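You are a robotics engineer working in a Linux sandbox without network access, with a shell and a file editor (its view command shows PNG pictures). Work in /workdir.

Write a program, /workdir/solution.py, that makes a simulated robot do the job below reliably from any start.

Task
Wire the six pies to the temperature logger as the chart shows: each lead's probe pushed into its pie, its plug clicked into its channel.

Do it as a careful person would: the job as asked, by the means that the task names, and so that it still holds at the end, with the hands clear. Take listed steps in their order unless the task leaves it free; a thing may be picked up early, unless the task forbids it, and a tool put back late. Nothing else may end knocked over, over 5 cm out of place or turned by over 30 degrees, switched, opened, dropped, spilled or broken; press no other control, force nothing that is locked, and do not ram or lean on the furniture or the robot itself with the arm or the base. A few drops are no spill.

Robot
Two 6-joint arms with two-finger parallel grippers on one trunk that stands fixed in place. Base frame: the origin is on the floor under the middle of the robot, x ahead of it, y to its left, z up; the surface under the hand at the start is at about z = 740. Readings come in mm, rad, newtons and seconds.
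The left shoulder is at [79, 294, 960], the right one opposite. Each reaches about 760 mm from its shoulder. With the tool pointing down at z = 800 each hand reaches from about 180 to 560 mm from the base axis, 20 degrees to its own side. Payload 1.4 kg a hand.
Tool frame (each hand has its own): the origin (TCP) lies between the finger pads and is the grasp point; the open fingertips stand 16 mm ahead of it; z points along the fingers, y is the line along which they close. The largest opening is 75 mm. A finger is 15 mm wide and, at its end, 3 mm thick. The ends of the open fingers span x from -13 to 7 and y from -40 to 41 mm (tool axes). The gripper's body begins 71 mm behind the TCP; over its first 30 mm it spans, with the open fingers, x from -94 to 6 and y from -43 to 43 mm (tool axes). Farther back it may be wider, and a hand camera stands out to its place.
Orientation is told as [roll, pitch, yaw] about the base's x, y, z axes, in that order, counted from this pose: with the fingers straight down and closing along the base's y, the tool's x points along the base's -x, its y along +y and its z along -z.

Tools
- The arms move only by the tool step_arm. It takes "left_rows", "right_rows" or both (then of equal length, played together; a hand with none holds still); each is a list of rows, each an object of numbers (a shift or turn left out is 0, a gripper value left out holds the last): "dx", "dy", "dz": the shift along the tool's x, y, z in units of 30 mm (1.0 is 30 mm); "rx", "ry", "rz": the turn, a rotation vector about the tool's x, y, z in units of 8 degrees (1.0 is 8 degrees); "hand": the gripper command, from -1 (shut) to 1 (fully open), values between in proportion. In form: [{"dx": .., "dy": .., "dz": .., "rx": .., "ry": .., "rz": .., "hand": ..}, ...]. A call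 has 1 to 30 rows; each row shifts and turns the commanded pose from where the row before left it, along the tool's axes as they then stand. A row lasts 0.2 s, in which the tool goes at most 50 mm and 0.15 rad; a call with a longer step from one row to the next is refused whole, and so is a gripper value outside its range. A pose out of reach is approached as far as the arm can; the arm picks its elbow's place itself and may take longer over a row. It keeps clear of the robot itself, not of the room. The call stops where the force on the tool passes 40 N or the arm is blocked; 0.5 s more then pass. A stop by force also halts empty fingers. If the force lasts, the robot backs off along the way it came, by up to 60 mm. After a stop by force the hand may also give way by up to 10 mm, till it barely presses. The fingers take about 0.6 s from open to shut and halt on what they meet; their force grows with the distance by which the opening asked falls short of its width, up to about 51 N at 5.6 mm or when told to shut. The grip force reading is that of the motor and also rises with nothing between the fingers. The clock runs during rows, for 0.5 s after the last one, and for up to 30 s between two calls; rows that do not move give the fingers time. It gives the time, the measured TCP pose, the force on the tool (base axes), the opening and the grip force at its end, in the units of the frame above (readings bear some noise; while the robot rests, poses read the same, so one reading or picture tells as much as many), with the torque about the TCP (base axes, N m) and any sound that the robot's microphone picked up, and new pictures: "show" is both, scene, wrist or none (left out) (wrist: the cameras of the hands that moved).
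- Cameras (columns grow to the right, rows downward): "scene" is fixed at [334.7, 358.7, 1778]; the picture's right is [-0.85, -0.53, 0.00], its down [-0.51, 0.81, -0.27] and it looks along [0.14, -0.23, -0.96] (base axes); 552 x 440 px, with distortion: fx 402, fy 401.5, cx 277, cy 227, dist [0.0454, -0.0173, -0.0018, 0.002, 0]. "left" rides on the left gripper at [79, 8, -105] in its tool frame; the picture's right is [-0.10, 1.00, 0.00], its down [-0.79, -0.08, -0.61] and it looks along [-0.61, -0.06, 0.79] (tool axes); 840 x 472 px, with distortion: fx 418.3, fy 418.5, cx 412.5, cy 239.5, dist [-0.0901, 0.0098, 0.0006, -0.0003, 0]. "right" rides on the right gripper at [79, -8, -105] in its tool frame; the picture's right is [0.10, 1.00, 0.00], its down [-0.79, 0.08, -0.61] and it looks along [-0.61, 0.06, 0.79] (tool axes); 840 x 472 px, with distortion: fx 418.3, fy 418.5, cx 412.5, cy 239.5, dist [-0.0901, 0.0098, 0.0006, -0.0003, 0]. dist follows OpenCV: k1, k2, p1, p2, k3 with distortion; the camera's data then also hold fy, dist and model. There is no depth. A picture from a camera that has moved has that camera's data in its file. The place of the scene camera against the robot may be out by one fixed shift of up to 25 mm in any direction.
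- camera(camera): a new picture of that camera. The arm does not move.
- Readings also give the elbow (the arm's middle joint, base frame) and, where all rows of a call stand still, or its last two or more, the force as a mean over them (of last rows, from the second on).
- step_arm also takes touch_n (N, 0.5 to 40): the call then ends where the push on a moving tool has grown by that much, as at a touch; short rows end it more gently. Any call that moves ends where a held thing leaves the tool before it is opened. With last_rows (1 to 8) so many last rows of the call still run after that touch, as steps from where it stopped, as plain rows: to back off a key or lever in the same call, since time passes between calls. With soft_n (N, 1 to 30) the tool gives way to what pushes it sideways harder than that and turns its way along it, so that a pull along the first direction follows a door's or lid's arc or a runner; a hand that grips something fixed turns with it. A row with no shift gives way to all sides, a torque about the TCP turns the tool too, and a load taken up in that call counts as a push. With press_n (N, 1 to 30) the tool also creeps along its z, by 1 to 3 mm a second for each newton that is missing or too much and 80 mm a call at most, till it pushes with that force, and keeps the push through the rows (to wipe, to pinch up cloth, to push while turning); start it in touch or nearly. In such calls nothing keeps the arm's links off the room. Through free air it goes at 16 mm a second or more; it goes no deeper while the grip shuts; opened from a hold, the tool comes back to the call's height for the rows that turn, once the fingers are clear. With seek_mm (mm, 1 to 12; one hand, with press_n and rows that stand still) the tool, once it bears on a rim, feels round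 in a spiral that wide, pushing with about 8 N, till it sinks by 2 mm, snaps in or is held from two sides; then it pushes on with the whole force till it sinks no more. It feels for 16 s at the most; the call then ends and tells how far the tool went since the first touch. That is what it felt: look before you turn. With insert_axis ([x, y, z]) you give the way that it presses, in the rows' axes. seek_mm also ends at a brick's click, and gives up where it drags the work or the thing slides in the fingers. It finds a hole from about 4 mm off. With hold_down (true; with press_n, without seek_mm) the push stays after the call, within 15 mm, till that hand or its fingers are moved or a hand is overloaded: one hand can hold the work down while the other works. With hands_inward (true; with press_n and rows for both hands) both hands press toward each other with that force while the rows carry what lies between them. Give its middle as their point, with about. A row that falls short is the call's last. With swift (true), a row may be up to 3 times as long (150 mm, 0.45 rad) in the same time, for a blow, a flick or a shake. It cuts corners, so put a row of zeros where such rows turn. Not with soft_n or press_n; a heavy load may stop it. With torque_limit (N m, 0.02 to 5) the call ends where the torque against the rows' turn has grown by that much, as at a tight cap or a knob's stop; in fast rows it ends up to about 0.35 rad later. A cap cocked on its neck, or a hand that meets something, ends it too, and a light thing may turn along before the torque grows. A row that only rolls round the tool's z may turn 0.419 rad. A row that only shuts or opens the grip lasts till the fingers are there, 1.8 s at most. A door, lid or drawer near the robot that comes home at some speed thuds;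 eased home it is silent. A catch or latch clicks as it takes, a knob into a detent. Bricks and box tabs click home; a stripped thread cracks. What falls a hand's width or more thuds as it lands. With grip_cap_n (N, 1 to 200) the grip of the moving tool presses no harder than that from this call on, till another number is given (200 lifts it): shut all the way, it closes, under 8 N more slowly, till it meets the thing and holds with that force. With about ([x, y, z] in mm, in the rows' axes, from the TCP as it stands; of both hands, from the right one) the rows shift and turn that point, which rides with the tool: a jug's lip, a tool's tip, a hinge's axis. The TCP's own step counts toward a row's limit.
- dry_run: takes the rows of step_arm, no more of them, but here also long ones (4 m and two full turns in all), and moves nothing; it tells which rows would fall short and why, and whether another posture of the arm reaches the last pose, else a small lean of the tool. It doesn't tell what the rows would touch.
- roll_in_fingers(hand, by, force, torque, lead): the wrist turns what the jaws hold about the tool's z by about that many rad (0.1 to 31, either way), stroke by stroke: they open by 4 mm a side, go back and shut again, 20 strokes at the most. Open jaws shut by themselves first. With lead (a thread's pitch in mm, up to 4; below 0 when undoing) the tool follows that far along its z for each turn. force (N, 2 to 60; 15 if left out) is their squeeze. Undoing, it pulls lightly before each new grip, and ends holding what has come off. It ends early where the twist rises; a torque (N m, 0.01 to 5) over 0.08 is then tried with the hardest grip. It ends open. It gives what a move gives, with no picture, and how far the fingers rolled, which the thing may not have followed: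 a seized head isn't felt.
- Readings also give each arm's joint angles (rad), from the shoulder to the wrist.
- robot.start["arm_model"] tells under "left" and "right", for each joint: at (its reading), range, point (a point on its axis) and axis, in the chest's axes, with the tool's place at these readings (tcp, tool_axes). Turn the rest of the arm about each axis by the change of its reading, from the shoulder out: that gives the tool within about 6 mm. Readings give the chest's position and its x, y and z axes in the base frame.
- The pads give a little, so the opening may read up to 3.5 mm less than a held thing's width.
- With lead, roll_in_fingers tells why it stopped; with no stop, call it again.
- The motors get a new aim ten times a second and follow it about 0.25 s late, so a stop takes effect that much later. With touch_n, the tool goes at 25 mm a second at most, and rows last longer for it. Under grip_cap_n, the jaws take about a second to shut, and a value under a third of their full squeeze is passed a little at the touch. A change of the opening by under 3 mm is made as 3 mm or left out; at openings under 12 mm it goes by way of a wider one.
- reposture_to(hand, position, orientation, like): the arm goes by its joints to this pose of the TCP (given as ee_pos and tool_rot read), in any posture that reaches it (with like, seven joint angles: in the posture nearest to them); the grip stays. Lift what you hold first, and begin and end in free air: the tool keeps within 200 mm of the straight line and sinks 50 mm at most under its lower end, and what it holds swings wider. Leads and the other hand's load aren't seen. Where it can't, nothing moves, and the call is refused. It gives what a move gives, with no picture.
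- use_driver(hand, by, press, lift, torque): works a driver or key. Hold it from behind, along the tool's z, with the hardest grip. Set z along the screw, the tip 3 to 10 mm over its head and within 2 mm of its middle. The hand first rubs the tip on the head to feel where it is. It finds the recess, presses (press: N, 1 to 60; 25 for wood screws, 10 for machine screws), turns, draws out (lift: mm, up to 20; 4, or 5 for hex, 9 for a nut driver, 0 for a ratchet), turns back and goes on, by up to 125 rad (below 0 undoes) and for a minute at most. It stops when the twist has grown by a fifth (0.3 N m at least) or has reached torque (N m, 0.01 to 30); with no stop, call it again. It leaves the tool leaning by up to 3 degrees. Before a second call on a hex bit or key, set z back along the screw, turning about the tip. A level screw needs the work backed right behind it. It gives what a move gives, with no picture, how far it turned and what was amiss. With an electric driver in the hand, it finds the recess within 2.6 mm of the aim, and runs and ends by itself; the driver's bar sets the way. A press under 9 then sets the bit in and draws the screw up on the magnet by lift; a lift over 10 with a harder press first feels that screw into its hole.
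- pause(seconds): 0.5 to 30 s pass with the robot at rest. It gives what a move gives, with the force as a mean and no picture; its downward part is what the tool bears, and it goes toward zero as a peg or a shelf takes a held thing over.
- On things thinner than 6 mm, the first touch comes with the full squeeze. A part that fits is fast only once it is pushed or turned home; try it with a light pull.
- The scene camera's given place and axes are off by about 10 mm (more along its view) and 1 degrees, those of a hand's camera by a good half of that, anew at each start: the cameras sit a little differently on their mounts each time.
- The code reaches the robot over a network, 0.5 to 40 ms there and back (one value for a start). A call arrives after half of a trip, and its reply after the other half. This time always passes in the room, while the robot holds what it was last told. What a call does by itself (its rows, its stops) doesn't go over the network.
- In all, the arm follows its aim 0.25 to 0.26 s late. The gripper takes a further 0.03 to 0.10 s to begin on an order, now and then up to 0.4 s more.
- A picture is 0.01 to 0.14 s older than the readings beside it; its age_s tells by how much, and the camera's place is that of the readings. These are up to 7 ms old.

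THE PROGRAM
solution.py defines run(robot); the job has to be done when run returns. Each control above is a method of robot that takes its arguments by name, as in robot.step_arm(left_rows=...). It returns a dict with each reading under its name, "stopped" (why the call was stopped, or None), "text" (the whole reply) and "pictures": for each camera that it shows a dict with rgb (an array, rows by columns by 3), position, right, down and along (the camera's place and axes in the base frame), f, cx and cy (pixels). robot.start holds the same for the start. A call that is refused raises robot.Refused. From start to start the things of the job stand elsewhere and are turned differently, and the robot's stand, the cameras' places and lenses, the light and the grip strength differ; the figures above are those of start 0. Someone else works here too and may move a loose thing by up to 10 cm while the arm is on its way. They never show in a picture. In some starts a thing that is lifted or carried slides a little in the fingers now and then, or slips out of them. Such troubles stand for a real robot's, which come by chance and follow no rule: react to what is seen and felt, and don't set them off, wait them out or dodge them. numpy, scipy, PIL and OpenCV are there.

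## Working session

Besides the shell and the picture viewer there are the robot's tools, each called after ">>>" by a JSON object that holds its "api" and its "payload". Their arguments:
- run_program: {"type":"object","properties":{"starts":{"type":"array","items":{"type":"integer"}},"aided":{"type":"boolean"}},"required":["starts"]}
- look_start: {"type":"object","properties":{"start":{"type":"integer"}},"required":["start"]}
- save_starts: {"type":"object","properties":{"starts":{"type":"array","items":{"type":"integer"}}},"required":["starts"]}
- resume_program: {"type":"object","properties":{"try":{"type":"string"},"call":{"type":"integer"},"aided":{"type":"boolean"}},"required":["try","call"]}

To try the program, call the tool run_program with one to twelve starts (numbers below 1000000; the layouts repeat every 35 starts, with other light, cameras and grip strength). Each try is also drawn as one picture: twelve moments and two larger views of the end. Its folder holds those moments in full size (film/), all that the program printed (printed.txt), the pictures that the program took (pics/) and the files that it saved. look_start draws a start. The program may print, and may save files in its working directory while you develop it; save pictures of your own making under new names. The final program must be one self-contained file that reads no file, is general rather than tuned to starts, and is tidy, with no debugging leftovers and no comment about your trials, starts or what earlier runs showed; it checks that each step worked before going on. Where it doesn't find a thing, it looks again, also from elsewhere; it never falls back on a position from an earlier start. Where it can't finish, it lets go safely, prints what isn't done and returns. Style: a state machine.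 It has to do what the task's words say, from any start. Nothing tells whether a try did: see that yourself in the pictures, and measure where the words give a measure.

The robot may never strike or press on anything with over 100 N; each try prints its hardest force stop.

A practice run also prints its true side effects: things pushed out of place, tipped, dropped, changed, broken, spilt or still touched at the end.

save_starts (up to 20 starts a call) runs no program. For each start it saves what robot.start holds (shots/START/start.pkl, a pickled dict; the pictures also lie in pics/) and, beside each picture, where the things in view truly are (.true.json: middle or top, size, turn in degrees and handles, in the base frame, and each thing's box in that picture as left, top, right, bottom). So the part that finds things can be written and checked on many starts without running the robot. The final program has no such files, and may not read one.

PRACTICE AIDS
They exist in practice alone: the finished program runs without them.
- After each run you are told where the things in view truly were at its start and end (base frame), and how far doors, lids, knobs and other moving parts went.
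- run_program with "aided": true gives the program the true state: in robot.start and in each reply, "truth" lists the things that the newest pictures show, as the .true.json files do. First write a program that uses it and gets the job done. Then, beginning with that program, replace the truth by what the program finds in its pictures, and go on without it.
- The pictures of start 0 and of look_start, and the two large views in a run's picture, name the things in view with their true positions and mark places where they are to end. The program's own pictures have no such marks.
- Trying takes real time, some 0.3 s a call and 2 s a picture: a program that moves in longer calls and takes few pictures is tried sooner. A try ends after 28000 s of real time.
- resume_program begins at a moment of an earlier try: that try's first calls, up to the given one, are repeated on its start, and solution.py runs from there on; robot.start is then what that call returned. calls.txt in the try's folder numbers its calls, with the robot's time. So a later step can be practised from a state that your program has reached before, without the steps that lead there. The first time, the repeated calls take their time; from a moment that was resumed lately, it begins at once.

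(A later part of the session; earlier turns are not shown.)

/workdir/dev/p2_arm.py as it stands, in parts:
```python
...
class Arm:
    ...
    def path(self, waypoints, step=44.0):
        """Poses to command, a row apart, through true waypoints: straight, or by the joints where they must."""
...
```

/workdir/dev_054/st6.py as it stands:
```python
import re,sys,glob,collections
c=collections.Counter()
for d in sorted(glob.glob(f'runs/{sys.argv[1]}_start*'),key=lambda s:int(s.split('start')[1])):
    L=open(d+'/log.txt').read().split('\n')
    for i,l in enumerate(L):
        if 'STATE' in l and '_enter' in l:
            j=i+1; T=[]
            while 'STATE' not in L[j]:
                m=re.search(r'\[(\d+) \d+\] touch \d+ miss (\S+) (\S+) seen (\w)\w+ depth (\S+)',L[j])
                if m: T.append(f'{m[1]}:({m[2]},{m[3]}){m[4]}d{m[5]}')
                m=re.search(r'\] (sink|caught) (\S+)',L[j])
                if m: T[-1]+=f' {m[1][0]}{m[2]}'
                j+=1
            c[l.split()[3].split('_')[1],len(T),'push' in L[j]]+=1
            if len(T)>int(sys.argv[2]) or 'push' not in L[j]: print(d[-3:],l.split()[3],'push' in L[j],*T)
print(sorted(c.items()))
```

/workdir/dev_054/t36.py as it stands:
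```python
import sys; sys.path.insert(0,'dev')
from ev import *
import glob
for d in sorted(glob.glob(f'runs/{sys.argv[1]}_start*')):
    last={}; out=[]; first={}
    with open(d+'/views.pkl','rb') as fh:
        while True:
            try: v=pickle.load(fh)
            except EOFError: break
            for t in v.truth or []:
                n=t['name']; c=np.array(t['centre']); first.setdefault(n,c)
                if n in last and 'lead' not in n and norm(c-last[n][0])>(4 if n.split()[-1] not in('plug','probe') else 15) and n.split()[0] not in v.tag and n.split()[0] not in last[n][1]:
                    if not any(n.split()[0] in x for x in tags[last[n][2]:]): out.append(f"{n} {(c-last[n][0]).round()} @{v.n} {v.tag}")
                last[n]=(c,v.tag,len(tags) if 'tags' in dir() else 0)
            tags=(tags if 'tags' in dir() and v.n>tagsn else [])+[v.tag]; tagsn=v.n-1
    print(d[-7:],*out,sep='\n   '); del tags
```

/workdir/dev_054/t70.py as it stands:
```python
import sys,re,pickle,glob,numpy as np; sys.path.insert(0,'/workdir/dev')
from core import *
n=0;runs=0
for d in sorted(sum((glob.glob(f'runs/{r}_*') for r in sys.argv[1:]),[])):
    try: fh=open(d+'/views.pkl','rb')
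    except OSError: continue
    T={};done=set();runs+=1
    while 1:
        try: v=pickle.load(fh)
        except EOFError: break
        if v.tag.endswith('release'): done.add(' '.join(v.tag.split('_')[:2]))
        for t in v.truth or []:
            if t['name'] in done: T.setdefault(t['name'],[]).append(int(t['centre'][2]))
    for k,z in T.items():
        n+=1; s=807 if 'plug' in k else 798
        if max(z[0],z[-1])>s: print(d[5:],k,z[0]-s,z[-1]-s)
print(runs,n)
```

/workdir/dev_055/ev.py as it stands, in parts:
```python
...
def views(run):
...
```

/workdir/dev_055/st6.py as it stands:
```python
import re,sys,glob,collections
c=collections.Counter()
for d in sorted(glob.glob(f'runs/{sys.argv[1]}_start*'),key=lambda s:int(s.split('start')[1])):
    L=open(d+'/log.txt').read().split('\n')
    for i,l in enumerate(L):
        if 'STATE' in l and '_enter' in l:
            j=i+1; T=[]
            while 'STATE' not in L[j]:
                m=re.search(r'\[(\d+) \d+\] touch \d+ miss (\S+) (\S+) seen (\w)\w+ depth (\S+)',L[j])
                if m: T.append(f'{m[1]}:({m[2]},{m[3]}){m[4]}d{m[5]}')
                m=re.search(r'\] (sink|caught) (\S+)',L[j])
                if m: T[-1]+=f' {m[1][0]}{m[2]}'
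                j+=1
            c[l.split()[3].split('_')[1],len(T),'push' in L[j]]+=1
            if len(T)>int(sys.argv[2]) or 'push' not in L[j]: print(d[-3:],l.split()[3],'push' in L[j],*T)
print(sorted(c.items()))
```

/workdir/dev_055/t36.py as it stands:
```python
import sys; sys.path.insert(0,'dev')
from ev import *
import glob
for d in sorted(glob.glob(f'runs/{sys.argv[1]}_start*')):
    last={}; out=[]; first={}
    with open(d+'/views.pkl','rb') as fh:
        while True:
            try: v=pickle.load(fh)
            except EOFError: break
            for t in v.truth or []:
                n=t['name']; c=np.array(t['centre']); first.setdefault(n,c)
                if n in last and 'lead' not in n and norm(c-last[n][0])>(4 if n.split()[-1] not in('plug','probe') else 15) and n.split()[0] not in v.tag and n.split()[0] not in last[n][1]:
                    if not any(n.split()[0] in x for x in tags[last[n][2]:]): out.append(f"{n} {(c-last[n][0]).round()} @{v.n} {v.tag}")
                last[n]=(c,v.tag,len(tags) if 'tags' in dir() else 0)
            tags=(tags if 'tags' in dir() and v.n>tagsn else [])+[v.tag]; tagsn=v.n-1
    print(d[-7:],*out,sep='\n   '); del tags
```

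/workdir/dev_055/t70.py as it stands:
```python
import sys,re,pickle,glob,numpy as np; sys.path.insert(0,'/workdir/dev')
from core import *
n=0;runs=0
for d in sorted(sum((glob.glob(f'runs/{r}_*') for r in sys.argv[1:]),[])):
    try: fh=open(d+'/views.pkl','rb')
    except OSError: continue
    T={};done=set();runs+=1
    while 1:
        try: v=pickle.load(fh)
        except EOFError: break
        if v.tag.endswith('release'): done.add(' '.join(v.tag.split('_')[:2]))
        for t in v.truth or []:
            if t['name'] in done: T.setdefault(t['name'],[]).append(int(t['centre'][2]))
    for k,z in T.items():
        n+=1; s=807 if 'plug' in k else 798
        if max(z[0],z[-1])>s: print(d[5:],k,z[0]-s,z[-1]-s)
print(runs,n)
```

>>> {"api": "run_program", "payload": {"starts": [642,650,651,653,654,655,656,657,659,660,663,664], "aided": true}}

```text
start 642: the program ran to its end; ended at 1051 s after 1097 calls; force stops 0; side effects: none; picture: runs/060_start642/film.png
truly, at the start (base frame, mm): red lead middle [474.0, 350.0, 743.0]; red probe middle [359.0, 439.0, 746.0], turned -122.0 degrees; red plug middle [364.0, 391.0, 746.0], turned -125.0 degrees; blue lead middle [487.0, 319.0, 744.0]; blue probe middle [358.0, 350.0, 746.0], turned -95.0 degrees; blue plug middle [358.0, 313.0, 746.0], turned -99.0 degrees; green lead middle [483.0, 187.0, 743.0]; green probe middle [373.0, 264.0, 746.0], turned -117.0 degrees; green plug middle [362.0, 227.0, 746.0], turned -117.0 degrees; black lead middle [652.0, -192.0, 742.0]; black probe middle [535.0, -177.0, 746.0], turned -71.0 degrees; black plug middle [553.0, -212.0, 746.0], turned -71.0 degrees; white lead middle [464.0, -174.0, 742.0]; white probe middle [339.0, -154.0, 746.0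], turned -58.0 degrees; white plug middle [364.0, -183.0, 746.0], turned -58.0 degrees; purple lead middle [575.0, -448.0, 743.0]
truly, at the end (base frame, mm): red lead middle [521.0, 84.0, 828.0]; red probe middle [401.0, 122.0, 798.0], turned -103.0 degrees; red plug middle [590.0, 45.0, 809.0], turned -56.0 degrees; blue lead middle [573.0, 58.0, 821.0]; blue probe middle [483.0, 120.0, 798.0], turned -102.0 degrees; blue plug middle [586.0, -26.0, 807.0], turned -45.0 degrees; green lead middle [509.0, 117.0, 829.0]; green probe middle [399.0, 40.0, 798.0], turned 164.0 degrees; green plug middle [596.0, 117.0, 807.0], turned -87.0 degrees; black lead middle [557.0, -2.0, 823.0]; black probe middle [438.0, 40.0, 788.0], turned 3.0 degrees; black plug middle [593.0, 81.0, 807.0], turned -102.0 degrees; white lead middle [524.0, -20.0, 819.0]; white probe middle [397.0, -42.0, 798.0], turned -36.0 degrees; white plug middle [588.0, 9.0, 807.0], turned -80.0 degrees; purple lead middle [538.0, -60.0, 819.0]
all six pies are wired

start 650: the program ran to its end; ended at 951 s after 1060 calls; force stops 1, the hardest at 40 N; side effects: none; picture: runs/060_start650/film.png
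truly, at the start (base frame, mm): red lead middle [422.0, 410.0, 743.0]; red probe middle [290.0, 437.0, 746.0], turned -93.0 degrees; red plug middle [294.0, 398.0, 746.0], turned -93.0 degrees; blue lead middle [436.0, 336.0, 743.0]; blue probe middle [302.0, 336.0, 746.0], turned -82.0 degrees; blue plug middle [313.0, 300.0, 746.0], turned -82.0 degrees; green lead middle [498.0, 179.0, 743.0]; green probe middle [397.0, 266.0, 746.0], turned -122.0 degrees; green plug middle [381.0, 230.0, 746.0], turned -122.0 degrees; black lead middle [540.0, -189.0, 743.0]; black probe middle [407.0, -172.0, 746.0], turned -89.0 degrees; black plug middle [414.0, -210.0, 746.0], turned -89.0 degrees; white lead middle [545.0, -268.0, 743.0]; white probe middle [413.0, -288.0, 746.0], turned -73.0 degrees; white plug middle [430.0, -322.0, 746.0], turned -73.0 degrees; purple lead middle [526.0, -383.0, 743.0]
truly, at the end (base frame, mm): red lead middle [390.0, 62.0, 826.0]; red probe middle [281.0, 106.0, 798.0], turned -125.0 degrees; red plug middle [442.0, 37.0, 809.0], turned -40.0 degrees; blue lead middle [445.0, 23.0, 827.0]; blue probe middle [363.0, 103.0, 798.0], turned -107.0 degrees; blue plug middle [447.0, -34.0, 807.0], turned -77.0 degrees; green lead middle [363.0, 98.0, 819.0]; green probe middle [278.0, 24.0, 798.0], turned 168.0 degrees; green plug middle [437.0, 109.0, 807.0], turned -77.0 degrees; black lead middle [408.0, 111.0, 812.0]; black probe middle [360.0, 21.0, 798.0], turned -47.0 degrees; black plug middle [440.0, 73.0, 807.0], turned -23.0 degrees; white lead middle [378.0, 23.0, 831.0]; white probe middle [275.0, -58.0, 798.0], turned -28.0 degrees; white plug middle [445.0, 2.0, 807.0], turned -4.0 degrees; purple lead middle [401.0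, -67.0, 817.0]
all six pies are wired

start 651: the program ran to its end; ended at 999 s after 1060 calls; force stops 0; side effects: none; picture: runs/060_start651/film.png
truly, at the start (base frame, mm): red lead middle [471.0, 456.0, 743.0]; red probe middle [337.0, 448.0, 746.0], turned -78.0 degrees; red plug middle [351.0, 412.0, 746.0], turned -78.0 degrees; blue lead middle [560.0, 405.0, 743.0]; blue probe middle [440.0, 345.0, 746.0], turned -55.0 degrees; blue plug middle [467.0, 317.0, 746.0], turned -55.0 degrees; green lead middle [542.0, 243.0, 743.0]; green probe middle [408.0, 241.0, 746.0], turned -81.0 degrees; green plug middle [420.0, 204.0, 746.0], turned -81.0 degrees; black lead middle [586.0, -210.0, 742.0]; black probe middle [461.0, -186.0, 746.0], turned -84.0 degrees; black plug middle [470.0, -223.0, 746.0], turned -84.0 degrees; white lead middle [419.0, -199.0, 743.0]; white probe middle [290.0, -236.0, 746.0], turned -66.0 degrees; white plug middle [311.0, -268.0, 746.0], turned -66.0 degrees; purple lead middle [415.0, -331.0, 743.0]
truly, at the end (base frame, mm): red lead middle [464.0, 84.0, 836.0]; red plug middle [529.0, 36.0, 807.0], turned -13.0 degrees; blue lead middle [518.0, 37.0, 832.0]; blue probe middle [432.0, 112.0, 798.0], turned -133.0 degrees; blue plug middle [530.0, -35.0, 807.0], turned -21.0 degrees; green lead middle [450.0, 110.0, 834.0]; green probe middle [347.0, 34.0, 798.0], turned 156.0 degrees; green plug middle [528.0, 109.0, 807.0], turned -92.0 degrees; black lead middle [538.0, 79.0, 831.0]; black probe middle [429.0, 30.0, 798.0], turned -60.0 degrees; black plug middle [528.0, 73.0, 807.0], turned -60.0 degrees; white lead middle [461.0, -27.0, 807.0]; white probe middle [343.0, -48.0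, 798.0], turned -35.0 degrees; white plug middle [530.0, 1.0, 807.0], turned -13.0 degrees; purple lead middle [487.0, -55.0, 821.0]; purple probe middle [425.0, -52.0, 798.0], turned -72.0 degrees
all six pies are wired

start 653: the program ran to its end; ended at 959 s after 1042 calls; force stops 0; side effects: none; picture: runs/060_start653/film.png
truly, at the start (base frame, mm): red lead middle [481.0, 571.0, 743.0]; red probe middle [362.0, 509.0, 746.0], turned -54.0 degrees; red plug middle [389.0, 481.0, 746.0], turned -54.0 degrees; blue lead middle [501.0, 375.0, 742.0]; blue probe middle [370.0, 399.0, 746.0], turned -93.0 degrees; blue plug middle [374.0, 361.0, 746.0], turned -93.0 degrees; green lead middle [499.0, 275.0, 742.0]; green probe middle [377.0, 298.0, 746.0], turned -108.0 degrees; green plug middle [371.0, 259.0, 746.0], turned -108.0 degrees; black lead middle [378.0, -152.0, 743.0]; black probe middle [256.0, -98.0, 746.0], turned -105.0 degrees; black plug middle [252.0, -136.0, 746.0], turned -106.0 degrees; white lead middle [446.0, -193.0, 744.0]; white probe middle [308.0, -224.0, 746.0], turned -64.0 degrees; white plug middle [342.0, -256.0, 746.0], turned -78.0 degrees; purple lead middle [454.0, -278.0, 743.0]
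truly, at the end (base frame, mm): red lead middle [398.0, 110.0, 827.0]; red probe middle [285.0, 152.0, 798.0], turned -149.0 degrees; red plug middle [460.0, 83.0, 807.0], turned -15.0 degrees; blue lead middle [450.0, 80.0, 821.0]; blue probe middle [367.0, 152.0, 798.0], turned -102.0 degrees; blue plug middle [457.0, 12.0, 807.0], turned -93.0 degrees; green lead middle [386.0, 151.0, 830.0]; green probe middle [285.0, 70.0, 798.0], turned -158.0 degrees; green plug middle [462.0, 156.0, 807.0], turned -122.0 degrees; black lead middle [435.0, 154.0, 812.0]; black probe middle [367.0, 70.0, 798.0], turned -49.0 degrees; black plug middle [461.0, 120.0, 807.0], turned -56.0 degrees; white lead middle [391.0, 66.0, 826.0]; white probe middle [285.0, -12.0, 798.0], turned -46.0 degrees; white plug middle [459.0, 48.0, 807.0], turned -32.0 degrees; purple lead middle [420.0, -17.0, 820.0]
all six pies are wired

start 654: the program ran to its end; ended at 1066 s after 1142 calls; force stops 0; side effects: none; picture: runs/060_start654/film.png
truly, at the start (base frame, mm): red lead middle [490.0, 284.0, 743.0]; red probe middle [377.0, 356.0, 746.0], turned -114.0 degrees; red plug middle [367.0, 319.0, 746.0], turned -114.0 degrees; blue lead middle [524.0, 197.0, 743.0]; blue probe middle [400.0, 248.0, 746.0], turned -104.0 degrees; blue plug middle [396.0, 210.0, 746.0], turned -104.0 degrees; green lead middle [557.0, 132.0, 742.0]; green probe middle [423.0, 143.0, 746.0], turned -67.0 degrees; green plug middle [443.0, 110.0, 746.0], turned -67.0 degrees; black lead middle [465.0, -236.0, 743.0]; black probe middle [332.0, -262.0, 746.0], turned -64.0 degrees; black plug middle [354.0, -294.0, 746.0], turned -64.0 degrees; white lead middle [383.0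, -342.0, 743.0]; white probe middle [249.0, -335.0, 746.0], turned -84.0 degrees; white plug middle [259.0, -373.0, 746.0], turned -84.0 degrees; purple lead middle [535.0, -593.0, 743.0]
truly, at the end (base frame, mm): red lead middle [384.0, -83.0, 843.0]; red probe middle [294.0, 7.0, 798.0], turned -127.0 degrees; red plug middle [471.0, -49.0, 807.0], turned -25.0 degrees; blue lead middle [438.0, -80.0, 819.0]; blue probe middle [376.0, 7.0, 798.0], turned -116.0 degrees; blue plug middle [470.0, -120.0, 807.0], turned -40.0 degrees; green lead middle [403.0, -72.0, 825.0]; green probe middle [294.0, -75.0, 798.0], turned 114.0 degrees; green plug middle [471.0, 23.0, 807.0], turned -114.0 degrees; black lead middle [449.0, 13.0, 818.0]; black probe middle [376.0, -75.0, 798.0], turned -63.0 degrees; black plug middle [471.0, -12.0, 807.0], turned -63.0 degrees; white lead middle [410.0, -139.0, 811.0]; white probe middle [294.0, -157.0, 798.0], turned -39.0 degrees; white plug middle [470.0, -84.0, 807.0], turned -20.0 degrees; purple lead middle [458.0, -199.0, 812.0]
push: the needle does not go in
all six pies are wired

start 655: the program ran to its end; ended at 936 s after 1014 calls; force stops 1, the hardest at 47 N; side effects: none; picture: runs/060_start655/film.png
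truly, at the start (base frame, mm): red lead middle [409.0, 408.0, 743.0]; red probe middle [276.0, 397.0, 746.0], turned -77.0 degrees; red plug middle [290.0, 361.0, 746.0], turned -77.0 degrees; blue lead middle [473.0, 222.0, 743.0]; blue probe middle [355.0, 286.0, 746.0], turned -111.0 degrees; blue plug middle [348.0, 250.0, 746.0], turned -107.0 degrees; green lead middle [359.0, 193.0, 743.0]; green probe middle [226.0, 207.0, 746.0], turned -87.0 degrees; green plug middle [233.0, 169.0, 746.0], turned -87.0 degrees; black lead middle [492.0, -253.0, 742.0]; black probe middle [389.0, -210.0, 746.0], turned -112.0 degrees; black plug middle [381.0, -247.0, 746.0], turned -112.0 degrees; white lead middle [434.0, -347.0, 743.0]; white probe middle [303.0, -317.0, 746.0], turned -94.0 degrees; white plug middle [306.0, -356.0, 746.0], turned -94.0 degrees; purple lead middle [505.0, -468.0, 743.0]
truly, at the end (base frame, mm): red lead middle [330.0, -27.0, 840.0]; red probe middle [242.0, 62.0, 798.0], turned -126.0 degrees; red plug middle [423.0, 9.0, 807.0], turned -24.0 degrees; blue lead middle [379.0, -28.0, 810.0]; blue probe middle [324.0, 58.0, 801.0], turned -120.0 degrees; blue plug middle [420.0, -64.0, 807.0], turned -19.0 degrees; green lead middle [338.0, 56.0, 823.0]; green probe middle [238.0, -20.0, 798.0], turned 161.0 degrees; green plug middle [427.0, 80.0, 807.0], turned -103.0 degrees; black lead middle [382.0, 72.0, 817.0]; black probe middle [320.0, -24.0, 798.0], turned -46.0 degrees; black plug middle [425.0, 44.0, 807.0], turned -49.0 degrees; white lead middle [345.0, -19.0, 829.0]; white probe middle [234.0, -102.0, 798.0], turned -29.0 degrees; white plug middle [422.0, -28.0, 807.0], turned -8.0 degrees; purple lead middle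 [403.0, -147.0, 865.0]
all six pies are wired

start 656: the program ran to its end; ended at 908 s after 989 calls; force stops 0; side effects: none; picture: runs/060_start656/film.png
truly, at the start (base frame, mm): red lead middle [490.0, 449.0, 743.0]; red probe middle [369.0, 392.0, 746.0], turned -57.0 degrees; red plug middle [394.0, 364.0, 746.0], turned -57.0 degrees; blue lead middle [444.0, 293.0, 743.0]; blue probe middle [310.0, 292.0, 746.0], turned -82.0 degrees; blue plug middle [322.0, 256.0, 746.0], turned -82.0 degrees; green lead middle [511.0, 146.0, 743.0]; green probe middle [393.0, 205.0, 746.0], turned -114.0 degrees; green plug middle [383.0, 168.0, 746.0], turned -114.0 degrees; black lead middle [459.0, -241.0, 743.0]; black probe middle [325.0, -245.0, 746.0], turned -80.0 degrees; black plug middle [338.0, -282.0, 746.0], turned -80.0 degrees; white lead middle [579.0, -356.0, 743.0]; white probe middle [445.0, -342.0, 746.0], turned -88.0 degrees; white plug middle [453.0, -380.0, 746.0], turned -88.0 degrees; purple lead middle [419.0, -358.0, 743.0]
truly, at the end (base frame, mm): red lead middle [466.0, 18.0, 843.0]; red probe middle [341.0, 37.0, 798.0], turned -114.0 degrees; red plug middle [522.0, -12.0, 807.0], turned -19.0 degrees; blue lead middle [512.0, -3.0, 837.0]; blue probe middle [423.0, 41.0, 798.0], turned -110.0 degrees; blue plug middle [522.0, -84.0, 807.0], turned 106.0 degrees; green lead middle [467.0, 1.0, 830.0]; green probe middle [345.0, -44.0, 798.0], turned 30.0 degrees; green plug middle [522.0, 60.0, 807.0], turned -130.0 degrees; black lead middle [497.0, 48.0, 816.0]; black probe middle [427.0, -41.0, 798.0], turned -62.0 degrees; black plug middle [522.0, 24.0, 807.0], turned -68.0 degrees;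 white lead middle [458.0, -39.0, 827.0]; white probe middle [349.0, -126.0, 798.0], turned -70.0 degrees; white plug middle [522.0, -48.0, 807.0], turned -14.0 degrees; purple lead middle [492.0, -124.0, 821.0]
all six pies are wired

start 657: the program ran to its end; ended at 944 s after 998 calls; force stops 0; side effects: none; picture: runs/060_start657/film.png
truly, at the start (base frame, mm): red lead middle [504.0, 388.0, 743.0]; red probe middle [371.0, 408.0, 746.0], turned -90.0 degrees; red plug middle [377.0, 370.0, 746.0], turned -90.0 degrees; blue lead middle [411.0, 233.0, 743.0]; blue probe middle [291.0, 291.0, 746.0], turned -107.0 degrees; blue plug middle [284.0, 253.0, 746.0], turned -108.0 degrees; green lead middle [521.0, 230.0, 743.0]; green probe middle [404.0, 165.0, 746.0], turned -51.0 degrees; green plug middle [433.0, 138.0, 746.0], turned -52.0 degrees; black lead middle [440.0, -195.0, 743.0]; black probe middle [311.0, -238.0, 746.0], turned -56.0 degrees; black plug middle [337.0, -267.0, 746.0], turned -56.0 degrees; white lead middle [594.0, -337.0, 742.0]; white probe middle [483.0, -319.0, 746.0], turned -102.0 degrees; white plug middle [481.0, -358.0, 746.0], turned -102.0 degrees; purple lead middle [538.0, -432.0, 743.0]
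truly, at the end (base frame, mm): red lead middle [461.0, 16.0, 833.0]; red probe middle [333.0, 36.0, 798.0], turned -118.0 degrees; red plug middle [530.0, -6.0, 807.0], turned -51.0 degrees; blue lead middle [515.0, 10.0, 837.0]; blue probe middle [414.0, 43.0, 798.0], turned -112.0 degrees; blue plug middle [534.0, -77.0, 807.0], turned 17.0 degrees; green lead middle [432.0, 36.0, 834.0]; green probe middle [340.0, -45.0, 798.0], turned 119.0 degrees; green plug middle [526.0, 66.0, 807.0], turned -79.0 degrees; black lead middle [524.0, -21.0, 822.0]; black probe middle [421.0, -38.0, 798.0], turned -69.0 degrees; black plug middle [528.0, 30.0, 807.0], turned -34.0 degrees; white lead middle [467.0, -39.0, 834.0]; white probe middle [347.0, -127.0, 798.0], turned -74.0 degrees; white plug middle [532.0, -42.0, 807.0], turned -16.0 degrees; purple lead middle [491.0, -102.0, 823.0]
all six pies are wired

start 659: the program ran to its end; ended at 937 s after 1020 calls; force stops 0; side effects: none; picture: runs/060_start659/film.png
truly, at the start (base frame, mm): red lead middle [426.0, 396.0, 743.0]; red probe middle [299.0, 439.0, 746.0], turned -100.0 degrees; red plug middle [298.0, 401.0, 746.0], turned -100.0 degrees; blue lead middle [439.0, 286.0, 743.0]; blue probe middle [319.0, 346.0, 746.0], turned -108.0 degrees; blue plug middle [313.0, 308.0, 746.0], turned -108.0 degrees; green lead middle [471.0, 193.0, 744.0]; green probe middle [362.0, 253.0, 746.0], turned -115.0 degrees; green plug middle [351.0, 215.0, 746.0], turned -115.0 degrees; black lead middle [457.0, -177.0, 743.0]; black probe middle [327.0, -142.0, 746.0], turned -97.0 degrees; black plug middle [329.0, -180.0, 746.0], turned -97.0 degrees; white lead middle [329.0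, -322.0, 743.0]; white probe middle [215.0, -252.0, 746.0], turned -113.0 degrees; white plug middle [206.0, -289.0, 746.0], turned -113.0 degrees; purple lead middle [425.0, -331.0, 743.0]
truly, at the end (base frame, mm): red lead middle [362.0, 87.0, 822.0]; red plug middle [427.0, 35.0, 807.0], turned -20.0 degrees; blue lead middle [427.0, 31.0, 831.0]; blue probe middle [334.0, 99.0, 798.0], turned -122.0 degrees; blue plug middle [431.0, -37.0, 807.0], turned -47.0 degrees; green lead middle [363.0, 29.0, 828.0]; green plug middle [423.0, 107.0, 807.0], turned -107.0 degrees; black lead middle [381.0, 108.0, 812.0]; black probe middle [331.0, 17.0, 798.0], turned -48.0 degrees; black plug middle [425.0, 71.0, 807.0], turned -12.0 degrees; white lead middle [356.0, 16.0, 826.0]; white probe middle [246.0, -62.0, 798.0], turned -24.0 degrees; white plug middle [429.0, -1.0, 807.0], turned -37.0 degrees; purple lead middle [392.0, -62.0, 821.0]; purple probe middle [328.0, -65.0, 798.0], turned -85.0 degrees; purple plug middle [433.0, -73.0, 807.0], turned -77.0 degrees
all six pies are wired

start 660: the program ran to its end; ended at 1048 s after 1095 calls; force stops 0; side effects: none; picture: runs/060_start660/film.png
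truly, at the start (base frame, mm): red lead middle [610.0, 342.0, 743.0]; red probe middle [490.0, 401.0, 746.0], turned -108.0 degrees; red plug middle [484.0, 363.0, 746.0], turned -108.0 degrees; blue lead middle [575.0, 180.0, 743.0]; blue probe middle [453.0, 235.0, 746.0], turned -106.0 degrees; blue plug middle [448.0, 197.0, 746.0], turned -106.0 degrees; green lead middle [514.0, 68.0, 743.0]; green probe middle [391.0, 120.0, 746.0], turned -105.0 degrees; green plug middle [387.0, 82.0, 746.0], turned -105.0 degrees; black lead middle [507.0, -255.0, 742.0]; black probe middle [373.0, -280.0, 746.0], turned -61.0 degrees; black plug middle [397.0, -311.0, 746.0], turned -61.0 degrees; white lead middle [467.0, -386.0, 743.0]; white probe middle [335.0, -361.0, 746.0], turned -92.0 degrees; white plug middle [340.0, -399.0, 746.0], turned -92.0 degrees; purple lead middle [537.0, -459.0, 743.0]
truly, at the end (base frame, mm): red lead middle [415.0, -92.0, 836.0]; red probe middle [329.0, -7.0, 798.0], turned -124.0 degrees; red plug middle [496.0, -70.0, 807.0], turned -34.0 degrees; blue lead middle [493.0, -75.0, 832.0]; blue probe middle [411.0, -1.0, 798.0], turned -115.0 degrees; blue plug middle [508.0, -141.0, 807.0], turned -48.0 degrees; green lead middle [437.0, -15.0, 829.0]; green probe middle [335.0, -89.0, 798.0], turned -154.0 degrees; green plug middle [484.0, 1.0, 807.0], turned -127.0 degrees; black lead middle [509.0, -16.0, 829.0]; black probe middle [417.0, -83.0, 798.0], turned -66.0 degrees; black plug middle [490.0, -35.0, 807.0], turned -94.0 degrees; white lead middle [451.0, -133.0, 817.0]; white probe middle [340.0, -170.0, 798.0], turned -68.0 degrees; white plug middle [502.0, -106.0, 807.0], turned 111.0 degrees; purple lead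 middle [488.0, -206.0, 807.0]
all six pies are wired

start 663: the program ran to its end; ended at 943 s after 1037 calls; force stops 0; side effects: none; picture: runs/060_start663/film.png
truly, at the start (base frame, mm): red lead middle [587.0, 486.0, 743.0]; red probe middle [468.0, 424.0, 746.0], turned -54.0 degrees; red plug middle [496.0, 396.0, 746.0], turned -54.0 degrees; blue lead middle [516.0, 327.0, 743.0]; blue probe middle [385.0, 355.0, 746.0], turned -94.0 degrees; blue plug middle [388.0, 317.0, 746.0], turned -94.0 degrees; green lead middle [599.0, 212.0, 743.0]; green probe middle [467.0, 216.0, 746.0], turned -89.0 degrees; green plug middle [474.0, 178.0, 746.0], turned -89.0 degrees; black lead middle [484.0, -215.0, 743.0]; black probe middle [361.0, -160.0, 746.0], turned -106.0 degrees; black plug middle [357.0, -198.0, 746.0], turned -106.0 degrees; white lead middle [602.0, -318.0, 743.0]; white probe middle [479.0, -263.0, 746.0], turned -105.0 degrees; white plug middle [475.0, -301.0, 746.0], turned -105.0 degrees; purple lead middle [481.0, -360.0, 743.0]
truly, at the end (base frame, mm): red lead middle [465.0, 62.0, 842.0]; red probe middle [346.0, 85.0, 798.0], turned -112.0 degrees; red plug middle [534.0, 19.0, 807.0], turned 14.0 degrees; blue lead middle [509.0, 37.0, 830.0]; blue probe middle [428.0, 85.0, 798.0], turned -136.0 degrees; blue plug middle [532.0, -53.0, 807.0], turned -111.0 degrees; green lead middle [435.0, 52.0, 835.0]; green probe middle [347.0, 3.0, 798.0], turned 3.0 degrees; green plug middle [535.0, 91.0, 807.0], turned -124.0 degrees; black lead middle [484.0, 93.0, 811.0]; black probe middle [429.0, 3.0, 798.0], turned -29.0 degrees; black plug middle [534.0, 55.0, 807.0], turned -23.0 degrees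; white lead middle [459.0, -1.0, 826.0]; white probe middle [348.0, -79.0, 798.0], turned -66.0 degrees; white plug middle [533.0, -17.0, 807.0], turned -43.0 degrees; purple lead middle [489.0, -73.0, 826.0]
all six pies are wired

start 664: the program ran to its end; ended at 921 s after 995 calls; force stops 0; side effects: none; picture: runs/060_start664/film.png
truly, at the start (base frame, mm): red lead middle [552.0, 550.0, 743.0]; red probe middle [418.0, 547.0, 746.0], turned -81.0 degrees; red plug middle [430.0, 511.0, 746.0], turned -81.0 degrees; blue lead middle [592.0, 348.0, 744.0]; blue probe middle [497.0, 442.0, 746.0], turned -126.0 degrees; blue plug middle [480.0, 408.0, 746.0], turned -126.0 degrees; green lead middle [568.0, 396.0, 743.0]; green probe middle [444.0, 346.0, 746.0], turned -60.0 degrees; green plug middle [468.0, 317.0, 746.0], turned -60.0 degrees; black lead middle [600.0, -124.0, 743.0]; black probe middle [470.0, -91.0, 746.0], turned -96.0 degrees; black plug middle [472.0, -130.0, 746.0], turned -96.0 degrees; white lead middle [423.0, -165.0, 743.0]; white probe middle [292.0, -136.0, 746.0], turned -94.0 degrees; white plug middle [296.0, -175.0, 746.0], turned -94.0 degrees; purple lead middle [624.0, -265.0, 743.0]
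truly, at the end (base frame, mm): red lead middle [464.0, 155.0, 834.0]; red probe middle [346.0, 187.0, 798.0], turned -115.0 degrees; red plug middle [536.0, 126.0, 807.0], turned 5.0 degrees; blue lead middle [514.0, 112.0, 830.0]; blue probe middle [428.0, 188.0, 798.0], turned -94.0 degrees; blue plug middle [530.0, 54.0, 807.0], turned 7.0 degrees; green lead middle [447.0, 181.0, 834.0]; green probe middle [346.0, 105.0, 798.0], turned 123.0 degrees; green plug middle [541.0, 198.0, 807.0], turned -83.0 degrees; black lead middle [479.0, 195.0, 814.0]; black probe middle [428.0, 106.0, 798.0], turned -47.0 degrees; black plug middle [539.0, 162.0, 807.0], turned -17.0 degrees; white lead middle [454.0, 71.0, 826.0]; white probe middle [346.0, 23.0, 798.0], turned -52.0 degrees; white plug middle [532.0, 90.0, 807.0], turned 117.0 degrees; purple lead middle [486.0, 21.0, 820.0]
all six pies are wired
```

```bash
cd /workdir; python3 dev/t70.py 060; python3 dev/t36.py 060; python3 dev/st6.py 060 4; grep -c SWUNG runs/060*/log.txt | tr '\n' ' '; awk '/STATE black_probe_enter/,/STATE choose/' runs/060_start642/log.txt | cut -c1-150 | grep -v "in hand\|marks\|as before" | head -60; grep -n "snap\|thud\|click" runs/060_start642/trace.txt | cut -c1-60,100-260
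```

```text
060_start642 red plug 2 2
060_start650 purple probe 3 3
060_start650 red plug 2 2
060_start655 blue probe 3 3
12 135
tart642
   black probe [-43.   2. -10.] @1089 red_plug_release
tart650
tart651
tart653
tart654
tart655
tart656
tart657
tart659
tart660
   black plug [-15.   0.   1.] @555 green_plug_lift
   black plug [-23.  -1.  -1.] @558 green_plug_swing
tart663
tart664
653 purple_probe_enter True 497:(-8.5,-0.4)Td-0.0 502:(1.5,-1.6)Td-0.3 508:(0.2,-0.9)Td-0.0 514:(2.0,2.8)Td0.1 518:(-0.4,0.2)Td0.7 s10.6 c1.6 c5.6
654 green_probe_enter False
654 green_probe_enter True 676:(-8.0,-2.4)Td-0.8 681:(-1.9,0.3)Td-0.1 687:(2.0,-1.3)Td-0.1 693:(1.2,0.8)Td0.3 699:(-2.3,-0.8)Td0.1 705:(10.1,0.2)Td4.5 s5.2 c2.7 c5.6
660 green_plug_enter False 580:(-7.8,-0.8)Td1.2 585:(-0.2,0.6)Td-0.6 591:(-1.9,-0.1)Td-0.4 597:(1.8,0.9)Td-0.0 603:(-3.6,-0.5)Td-0.2 607:(4.0,-0.3)Td0.2 613:(5.1,0.4)Td0.5 619:(-3.4,-0.4)Td-0.4
660 red_plug_enter False 1012:(11.0,8.9)Td8.9 1017:(11.0,8.9)Fd0.3 1023:(11.0,8.9)Fd0.8 1029:(11.0,8.9)Td0.9 1033:(11.0,8.9)Fd0.2 1039:(11.0,8.9)Td-0.0 1043:(11.0,8.9)Td0.4 1047:(11.0,8.9)Td-0.0
[(('plug', 2, True), 68), (('plug', 3, True), 4), (('plug', 8, False), 2), (('probe', 0, False), 1), (('probe', 2, True), 64), (('probe', 3, True), 4), (('probe', 4, True), 3), (('probe', 5, True), 1), (('probe', 6, True), 1)]
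runs/060_start642/log.txt:0 runs/060_start650/log.txt:0 runs/060_start651/log.txt:0 runs/060_start653/log.txt:0 runs/060_start654/log.txt:2 runs/060_start655/log.txt:1 runs/060_start656/log.txt:0 runs/060_start657/log.txt:0 runs/060_start659/log.txt:0 runs/060_start660/log.txt:1 runs/060_start663/log.txt:0 runs/060_start664/log.txt:0 [111 103] STATE black_probe_enter cpu8
[112 104] nudge right asked 15.7 left [-0.4  0.1 -3.5] F [0.4 0.3 0.4]
[117 108] touch 0 miss -7.6 -2.7 seen True depth -0.0 by reading [-5.4 -2.8 -0. ] [-3.  -2.1  3.8]
[118 113] brushed [-1.  -2.9 -1.3] [-1.5 -2.2  0.8] room 0.50
[122 116] touch 1 miss 0.5 0.2 seen True depth 1.8 by reading [-1.5  0.5  1.8] [1.8 2.  0.9]
[124 119] stir 9.7 [ 0.7 -0.2 -8.6] [-0.4 -0.3  1.7]
[126 120] sink 13.1 [ 0.2 -0.3  4.6]
[128 121] caught 3.2 [-1.2  3.   1.8] [ 1.8 -3.5  1.9]
[130 122] caught 6.9 [ 2.3 -2.9  0.6] [2.8 5.1 0.8]
[132 123] STATE black_probe_push cpu8
[134 124] press 8 depth 19.4 [-0.8  0.1 -5.3] [3.5 2.3 7.9] 3 None False
[136 126] press 12 depth 29.2 [ -2.5  -1.  -15.6] [1.4 0.7 7.7] 3 None False
[138 127] press 16 depth 35.1 [ -3.6  -0.9 -21.6] [-0.9  0.3 14.9] 3 None True
[140 128] press 20 depth 38.5 [ -5.9  -1.7 -25.2] [-0.9  0.2 22.2] 3 None True
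[142 129] press 8.0 depth 32.8 [ -0.8  -0.1 -18.4] [-0.2  0.  12. ] 3 None True
[144 130] press 4 depth 30.9 [  0.   -0.3 -16.3] [ 1.8 -0.3  5.7] 3 None True
[145 131] STATE black_probe_release cpu9
[150 137] STATE choose cpu9 [481.0, 38.0, 798.0] 0
138:138 126.8 step_arm {'right_rows': 3} [469.1, 47.6, 839.6joints allow a turn about the tool's z of: [1.92, -2.094] heard: snap
221:221 210.3 step_arm {'right_rows': 17} [572.3, 89.8, 833.t joints allow a turn about the tool's z of: [1.92, -2.094] heard: snap
301:301 289.6 step_arm {'right_rows': 17} [376.1, -33.6, 836ht joints allow a turn about the tool's z of: [2.094, -2.269] heard: snap
377:377 363.2 step_arm {'right_rows': 3} [577.0, 18.3, 835.3 joints allow a turn about the tool's z of: [1.92, -2.094] heard: snap
455:455 436.3 step_arm {'right_rows': 4} [574.3, -54.2, 836.joints allow a turn about the tool's z of: [1.92, -2.094] heard: snap
534:534 509.3 step_arm {'right_rows': 3} [465.2, -36.3, 840.joints allow a turn about the tool's z of: [2.094, -2.094] heard: snap
625:625 593.4 step_arm {'left_rows': 17} [585.8, 119.3, 822. joints allow a turn about the tool's z of: [2.094, -2.094] heard: snap
703:703 663.8 step_arm {'left_rows': 3} [390.0, 38.9, 831.3]ints allow a turn about the tool's z of: [2.094, -2.094] heard: snap
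780:780 733.1 step_arm {'left_rows': 3} [477.2, 121.0, 828.8joints allow a turn about the tool's z of: [2.094, -2.094] heard: snap
861:861 809.8 step_arm {'left_rows': 17} [576.6, -26.5, 821.joints allow a turn about the tool's z of: [2.618, -1.571] heard: snap
940:940 882.1 step_arm {'left_rows': 3} [393.6, 120.3, 829.9oints allow a turn about the tool's z of: [2.094, -2.094] heard: snap
1076:1076 1030.3 step_arm {'left_rows': 18} [580.5, 48.0, 81ft joints allow a turn about the tool's z of: [2.443, -1.745] heard: snap
```

```bash
cd /workdir; awk '/STATE red_plug_hover/,0' runs/060_start642/log.txt | cut -c1-150 | grep -v "in hand\|marks\|as before" | head -90; python3 - <<'E'
import sys; sys.path.insert(0,'dev')
from ev import *
for v in views('060_start642'):
    if v.n>930:
        T={t['name']:t['centre'] for t in v.truth or []}
        print(v.n,v.tag,T.get('black probe'),T.get('black lead'),T.get('red plug'))
E
```

```text
[987 928] STATE red_plug_hover cpu50
[987 928] stance [-5.9  0. ] merit 0.86
[992 932] match logger [0. 0. 0.] 0.33 votes 0 doubt 0.00
[992 932] match logger [-0.4 39.1  0. ] 0.34 votes 0 doubt 0.22
[992 932] match logger [ 2. 75.  0.] 0.34 votes 0 doubt 0.22
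[992 932] match logger [-2.9  1.7  0. ] 0.34 votes 0 doubt 0.08
[992 932] stance [-5.9  0. ] merit 0.86
[995 934] STATE red_plug_enter cpu51
[996 935] nudge left asked 14.0 left [ 0.7 -0.5 -0.3] F [ 9.2 -5.   0.7]
[1001 939] touch 0 miss -9.2 -1.1 seen True depth -0.8 by reading [-6.1  0.7 -0.8] [ 6.5 -3.4  4.7]
[1002 944] brushed [-1.4  0.5 -1.9] [ 5.1 -1.7  0.1] room -0.08
[1006 948] touch 1 miss -0.1 -3.2 seen True depth 0.2 by reading [-0.1 -3.7  0.2] [ 4.8 -2.9  7. ]
[1010 951] touch 2 miss 2.3 -0.1 seen True depth 2.6 by reading [ 0.5 -0.7  2.6] [ 3.2 -2.1  1.6]
[1012 954] stir 3.5 [ 0.6  0.4 -1.3] [ 4.9 -4.1  4.7]
[1014 955] sink 10.4 [ 0.6 -0.4  9.8]
[1016 956] caught 2.3 [1.4 2.2 2.1] [-8.2  1.4  0.7]
[1018 958] caught 6.7 [-0.7 -4.3  3.2] [ 5.7 -1.   3.2]
[1020 959] STATE red_plug_push cpu52
[1022 960] press 12 depth 11.1 [-1.6  0.1 -2.8] [ 3.2 -2.5 11.3] 3 None False
[1024 961] press 16 depth 13.4 [-2.8  1.  -5.2] [ 0.9 -0.9 16.4] 3 None False
[1026 962] press 20 depth 16.4 [-4.9  1.7 -8.3] [-1.5 -0.6 19.8] 3 None False
[1028 966] press 20 depth 19.4 [ -3.    1.4 -11.3] [ 1.4 -2.8 19.2] 17 None False
[1030 970] press 24 depth 21.8 [ -3.7   1.4 -14.1] [-4.4 -0.5 23.2] 17 None False
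[1032 974] press 28 depth 28.1 [ -5.3   2.1 -20.9] [-1.9 -1.5 26.7] 17 None False
[1034 978] press 32 depth 30.8 [ -6.2   1.9 -23.1] [ 1.2 -2.6 33.1] 17 None False
[1036 980] press 16.0 depth 18.2 [ -0.8  -0.1 -10.3] [-3.8  0.4 18.1] 3 None False
[1038 981] press 4 depth 13.2 [ 1.8 -0.1 -5.4] [-5.2  2.3  3.2] 3 None False
[1043 986] press 12 depth 15.8 [-2.3  0.4 -4.2] [ 0.5 -1.3 12.4] 3 None False
[1045 987] press 16 depth 17.6 [-3.7  0.8 -6. ] [-1.1  0.5 16.6] 3 None False
[1047 988] press 20 depth 19.4 [-4.8  1.1 -7.9] [-1.7  1.6 19.7] 3 None False
[1049 992] press 20 depth 21.3 [-5.7  1.8 -9.8] [ 0.8 -3.1 21.5] 17 None False
[1051 996] press 24 depth 23.7 [ -7.    1.9 -12.3] [-4.3  0.2 24.1] 17 None False
[1053 1000] press 28 depth 29.2 [ -8.1   2.4 -18.5] [-1.3 -2.3 29.1] 17 None False
[1055 1004] press 32 depth 31.2 [ -8.6   2.3 -20.2] [ 1.9 -3.8 33.9] 17 None False
[1057 1006] press 16.0 depth 19.0 [-4.   0.4 -7.6] [-5.2  2.1 18.6] 3 None False
[1059 1007] press 4 depth 13.7 [-1.1  0.5 -2.3] [-5.   2.2  3.4] 3 None False
[1064 1012] press 12 depth 16.3 [-2.6  0.5 -4.2] [ 0.8 -1.3 11.4] 3 None False
[1066 1013] press 16 depth 17.9 [-4.1  0.9 -6. ] [ 0.3 -1.5 16.2] 3 None False
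[1068 1014] press 20 depth 20.7 [-5.8  1.3 -8.8] [-2.   0.6 19.5] 3 None False
[1070 1018] press 20 depth 20.9 [-4.8  1.4 -9. ] [-2.6 -1.3 20.5] 17 None False
[1072 1022] press 24 depth 23.2 [ -6.1   1.7 -11.7] [-0.5 -1.6 24.3] 17 None False
[1074 1026] press 28 depth 30.1 [ -8.2   2.  -19.1] [ 1.9 -2.3 27.4] 17 None False
[1076 1030] press 32 depth 32.2 [ -7.9   2.4 -21.3] [-3.9 -0.5 34.4] 17 None True
[1078 1031] press 32 depth 32.2 [ -8.2   2.1 -21.3] [-0.5 -0.3 33.4] 3 None True
[1080 1033] press 16.0 depth 20.4 [-2.9  0.7 -8.6] [-4.6  0.1 19.9] 3 None True
[1082 1034] press 4 depth 14.7 [ 0.   0.3 -2.9] [-3.5  0.6  2.9] 3 None True
[1083 1035] STATE red_plug_release cpu53
[1086 1039] RESYNC left None [ -8.5  10.  -37. ] ['t: 1039.1']
[1087 1040] RESYNC left None [ 3.9 -2.7 35. ] ['t: 1039.8', 'heard: pop']
[1089 1041] STATE choose cpu53 [590.0, 45.0, 809.0] 2
[1089 1041] STATE red_plug_inspect cpu53
[1091 1044] in step left [-0.2 -1.1 -2. ]
[1093 1046] match tin [0. 0. 0.] 0.70 votes 0 doubt 0.00
[1093 1046] match tin [-1.4  3.   0. ] 0.71 votes 0 doubt 0.08
[1093 1046] match tin [-82.4   5.4   0. ] 0.66 votes 0 doubt 0.22
[1093 1046] match tin [ 0.9 82.5  0. ] 0.61 votes 0 doubt 0.22
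[1095 1048] match logger [0. 0. 0.] 0.35 votes 0 doubt 0.00
[1095 1048] match logger [ 0.4 73.6  0. ] 0.44 votes 0 doubt 0.22
[1095 1048] match logger [-2.1 36.2  0. ] 0.41 votes 0 doubt 0.22
[1095 1048] match logger [-3.   0.2  0. ] 0.39 votes 0 doubt 0.08
[1096 1050] empty set()
[1096 1050] STATE red_plug_finish cpu54
952 red_probe_release [481.0, 38.0, 798.0] [562.0, 18.0, 854.0] [379.0, 315.0, 746.0]
954 red_plug_seek [481.0, 38.0, 798.0] [562.0, 18.0, 854.0] [379.0, 315.0, 746.0]
956 red_plug_seek [481.0, 38.0, 798.0] [562.0, 18.0, 854.0] [379.0, 315.0, 746.0]
959 red_plug_approach [481.0, 38.0, 798.0] [562.0, 18.0, 854.0] [379.0, 315.0, 746.0]
961 red_plug_pick [481.0, 38.0, 798.0] [562.0, 18.0, 854.0] [379.0, 315.0, 746.0]
965 red_plug_pick [481.0, 38.0, 798.0] [562.0, 18.0, 854.0] [376.0, 314.0, 746.0]
969 red_plug_lift [481.0, 38.0, 798.0] [562.0, 18.0, 854.0] [370.0, 312.0, 834.0]
972 red_plug_swing [481.0, 38.0, 798.0] [562.0, 18.0, 854.0] [420.0, 228.0, 922.0]
976 red_plug_swing [481.0, 38.0, 798.0] [562.0, 18.0, 854.0] [423.0, 226.0, 921.0]
978 red_plug_swing [481.0, 38.0, 798.0] [562.0, 18.0, 854.0] [425.0, 223.0, 919.0]
980 red_plug_swing [481.0, 38.0, 798.0] [562.0, 18.0, 854.0] [428.0, 219.0, 916.0]
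982 red_plug_swing [481.0, 38.0, 798.0] [562.0, 18.0, 854.0] [430.0, 218.0, 916.0]
985 red_plug_swing [481.0, 38.0, 798.0] [562.0, 18.0, 854.0] [428.0, 218.0, 916.0]
987 red_plug_swing [481.0, 38.0, 798.0] [562.0, 18.0, 854.0] [428.0, 218.0, 916.0]
990 red_plug_hover [481.0, 38.0, 798.0] [561.0, 21.0, 852.0] [588.0, 40.0, 843.0]
992 red_plug_hover [481.0, 38.0, 798.0] [562.0, 21.0, 854.0] [490.0, 70.0, 923.0]
995 red_plug_hover [481.0, 38.0, 798.0] [562.0, 21.0, 853.0] [589.0, 42.0, 845.0]
997 red_plug_enter [481.0, 38.0, 798.0] [562.0, 24.0, 851.0] [592.0, 44.0, 833.0]
1001 red_plug_enter [481.0, 38.0, 798.0] [564.0, 25.0, 845.0] [599.0, 46.0, 821.0]
1006 red_plug_enter [481.0, 38.0, 798.0] [564.0, 22.0, 851.0] [590.0, 49.0, 821.0]
1010 red_plug_enter [481.0, 38.0, 798.0] [564.0, 22.0, 851.0] [590.0, 46.0, 819.0]
1089 red_plug_release [438.0, 40.0, 788.0] [557.0, -2.0, 823.0] [590.0, 45.0, 809.0]
1093 red_plug_inspect [438.0, 40.0, 788.0] [557.0, -2.0, 823.0] [590.0, 45.0, 809.0]
1095 red_plug_inspect [438.0, 40.0, 788.0] [557.0, -2.0, 823.0] [590.0, 45.0, 809.0]
```

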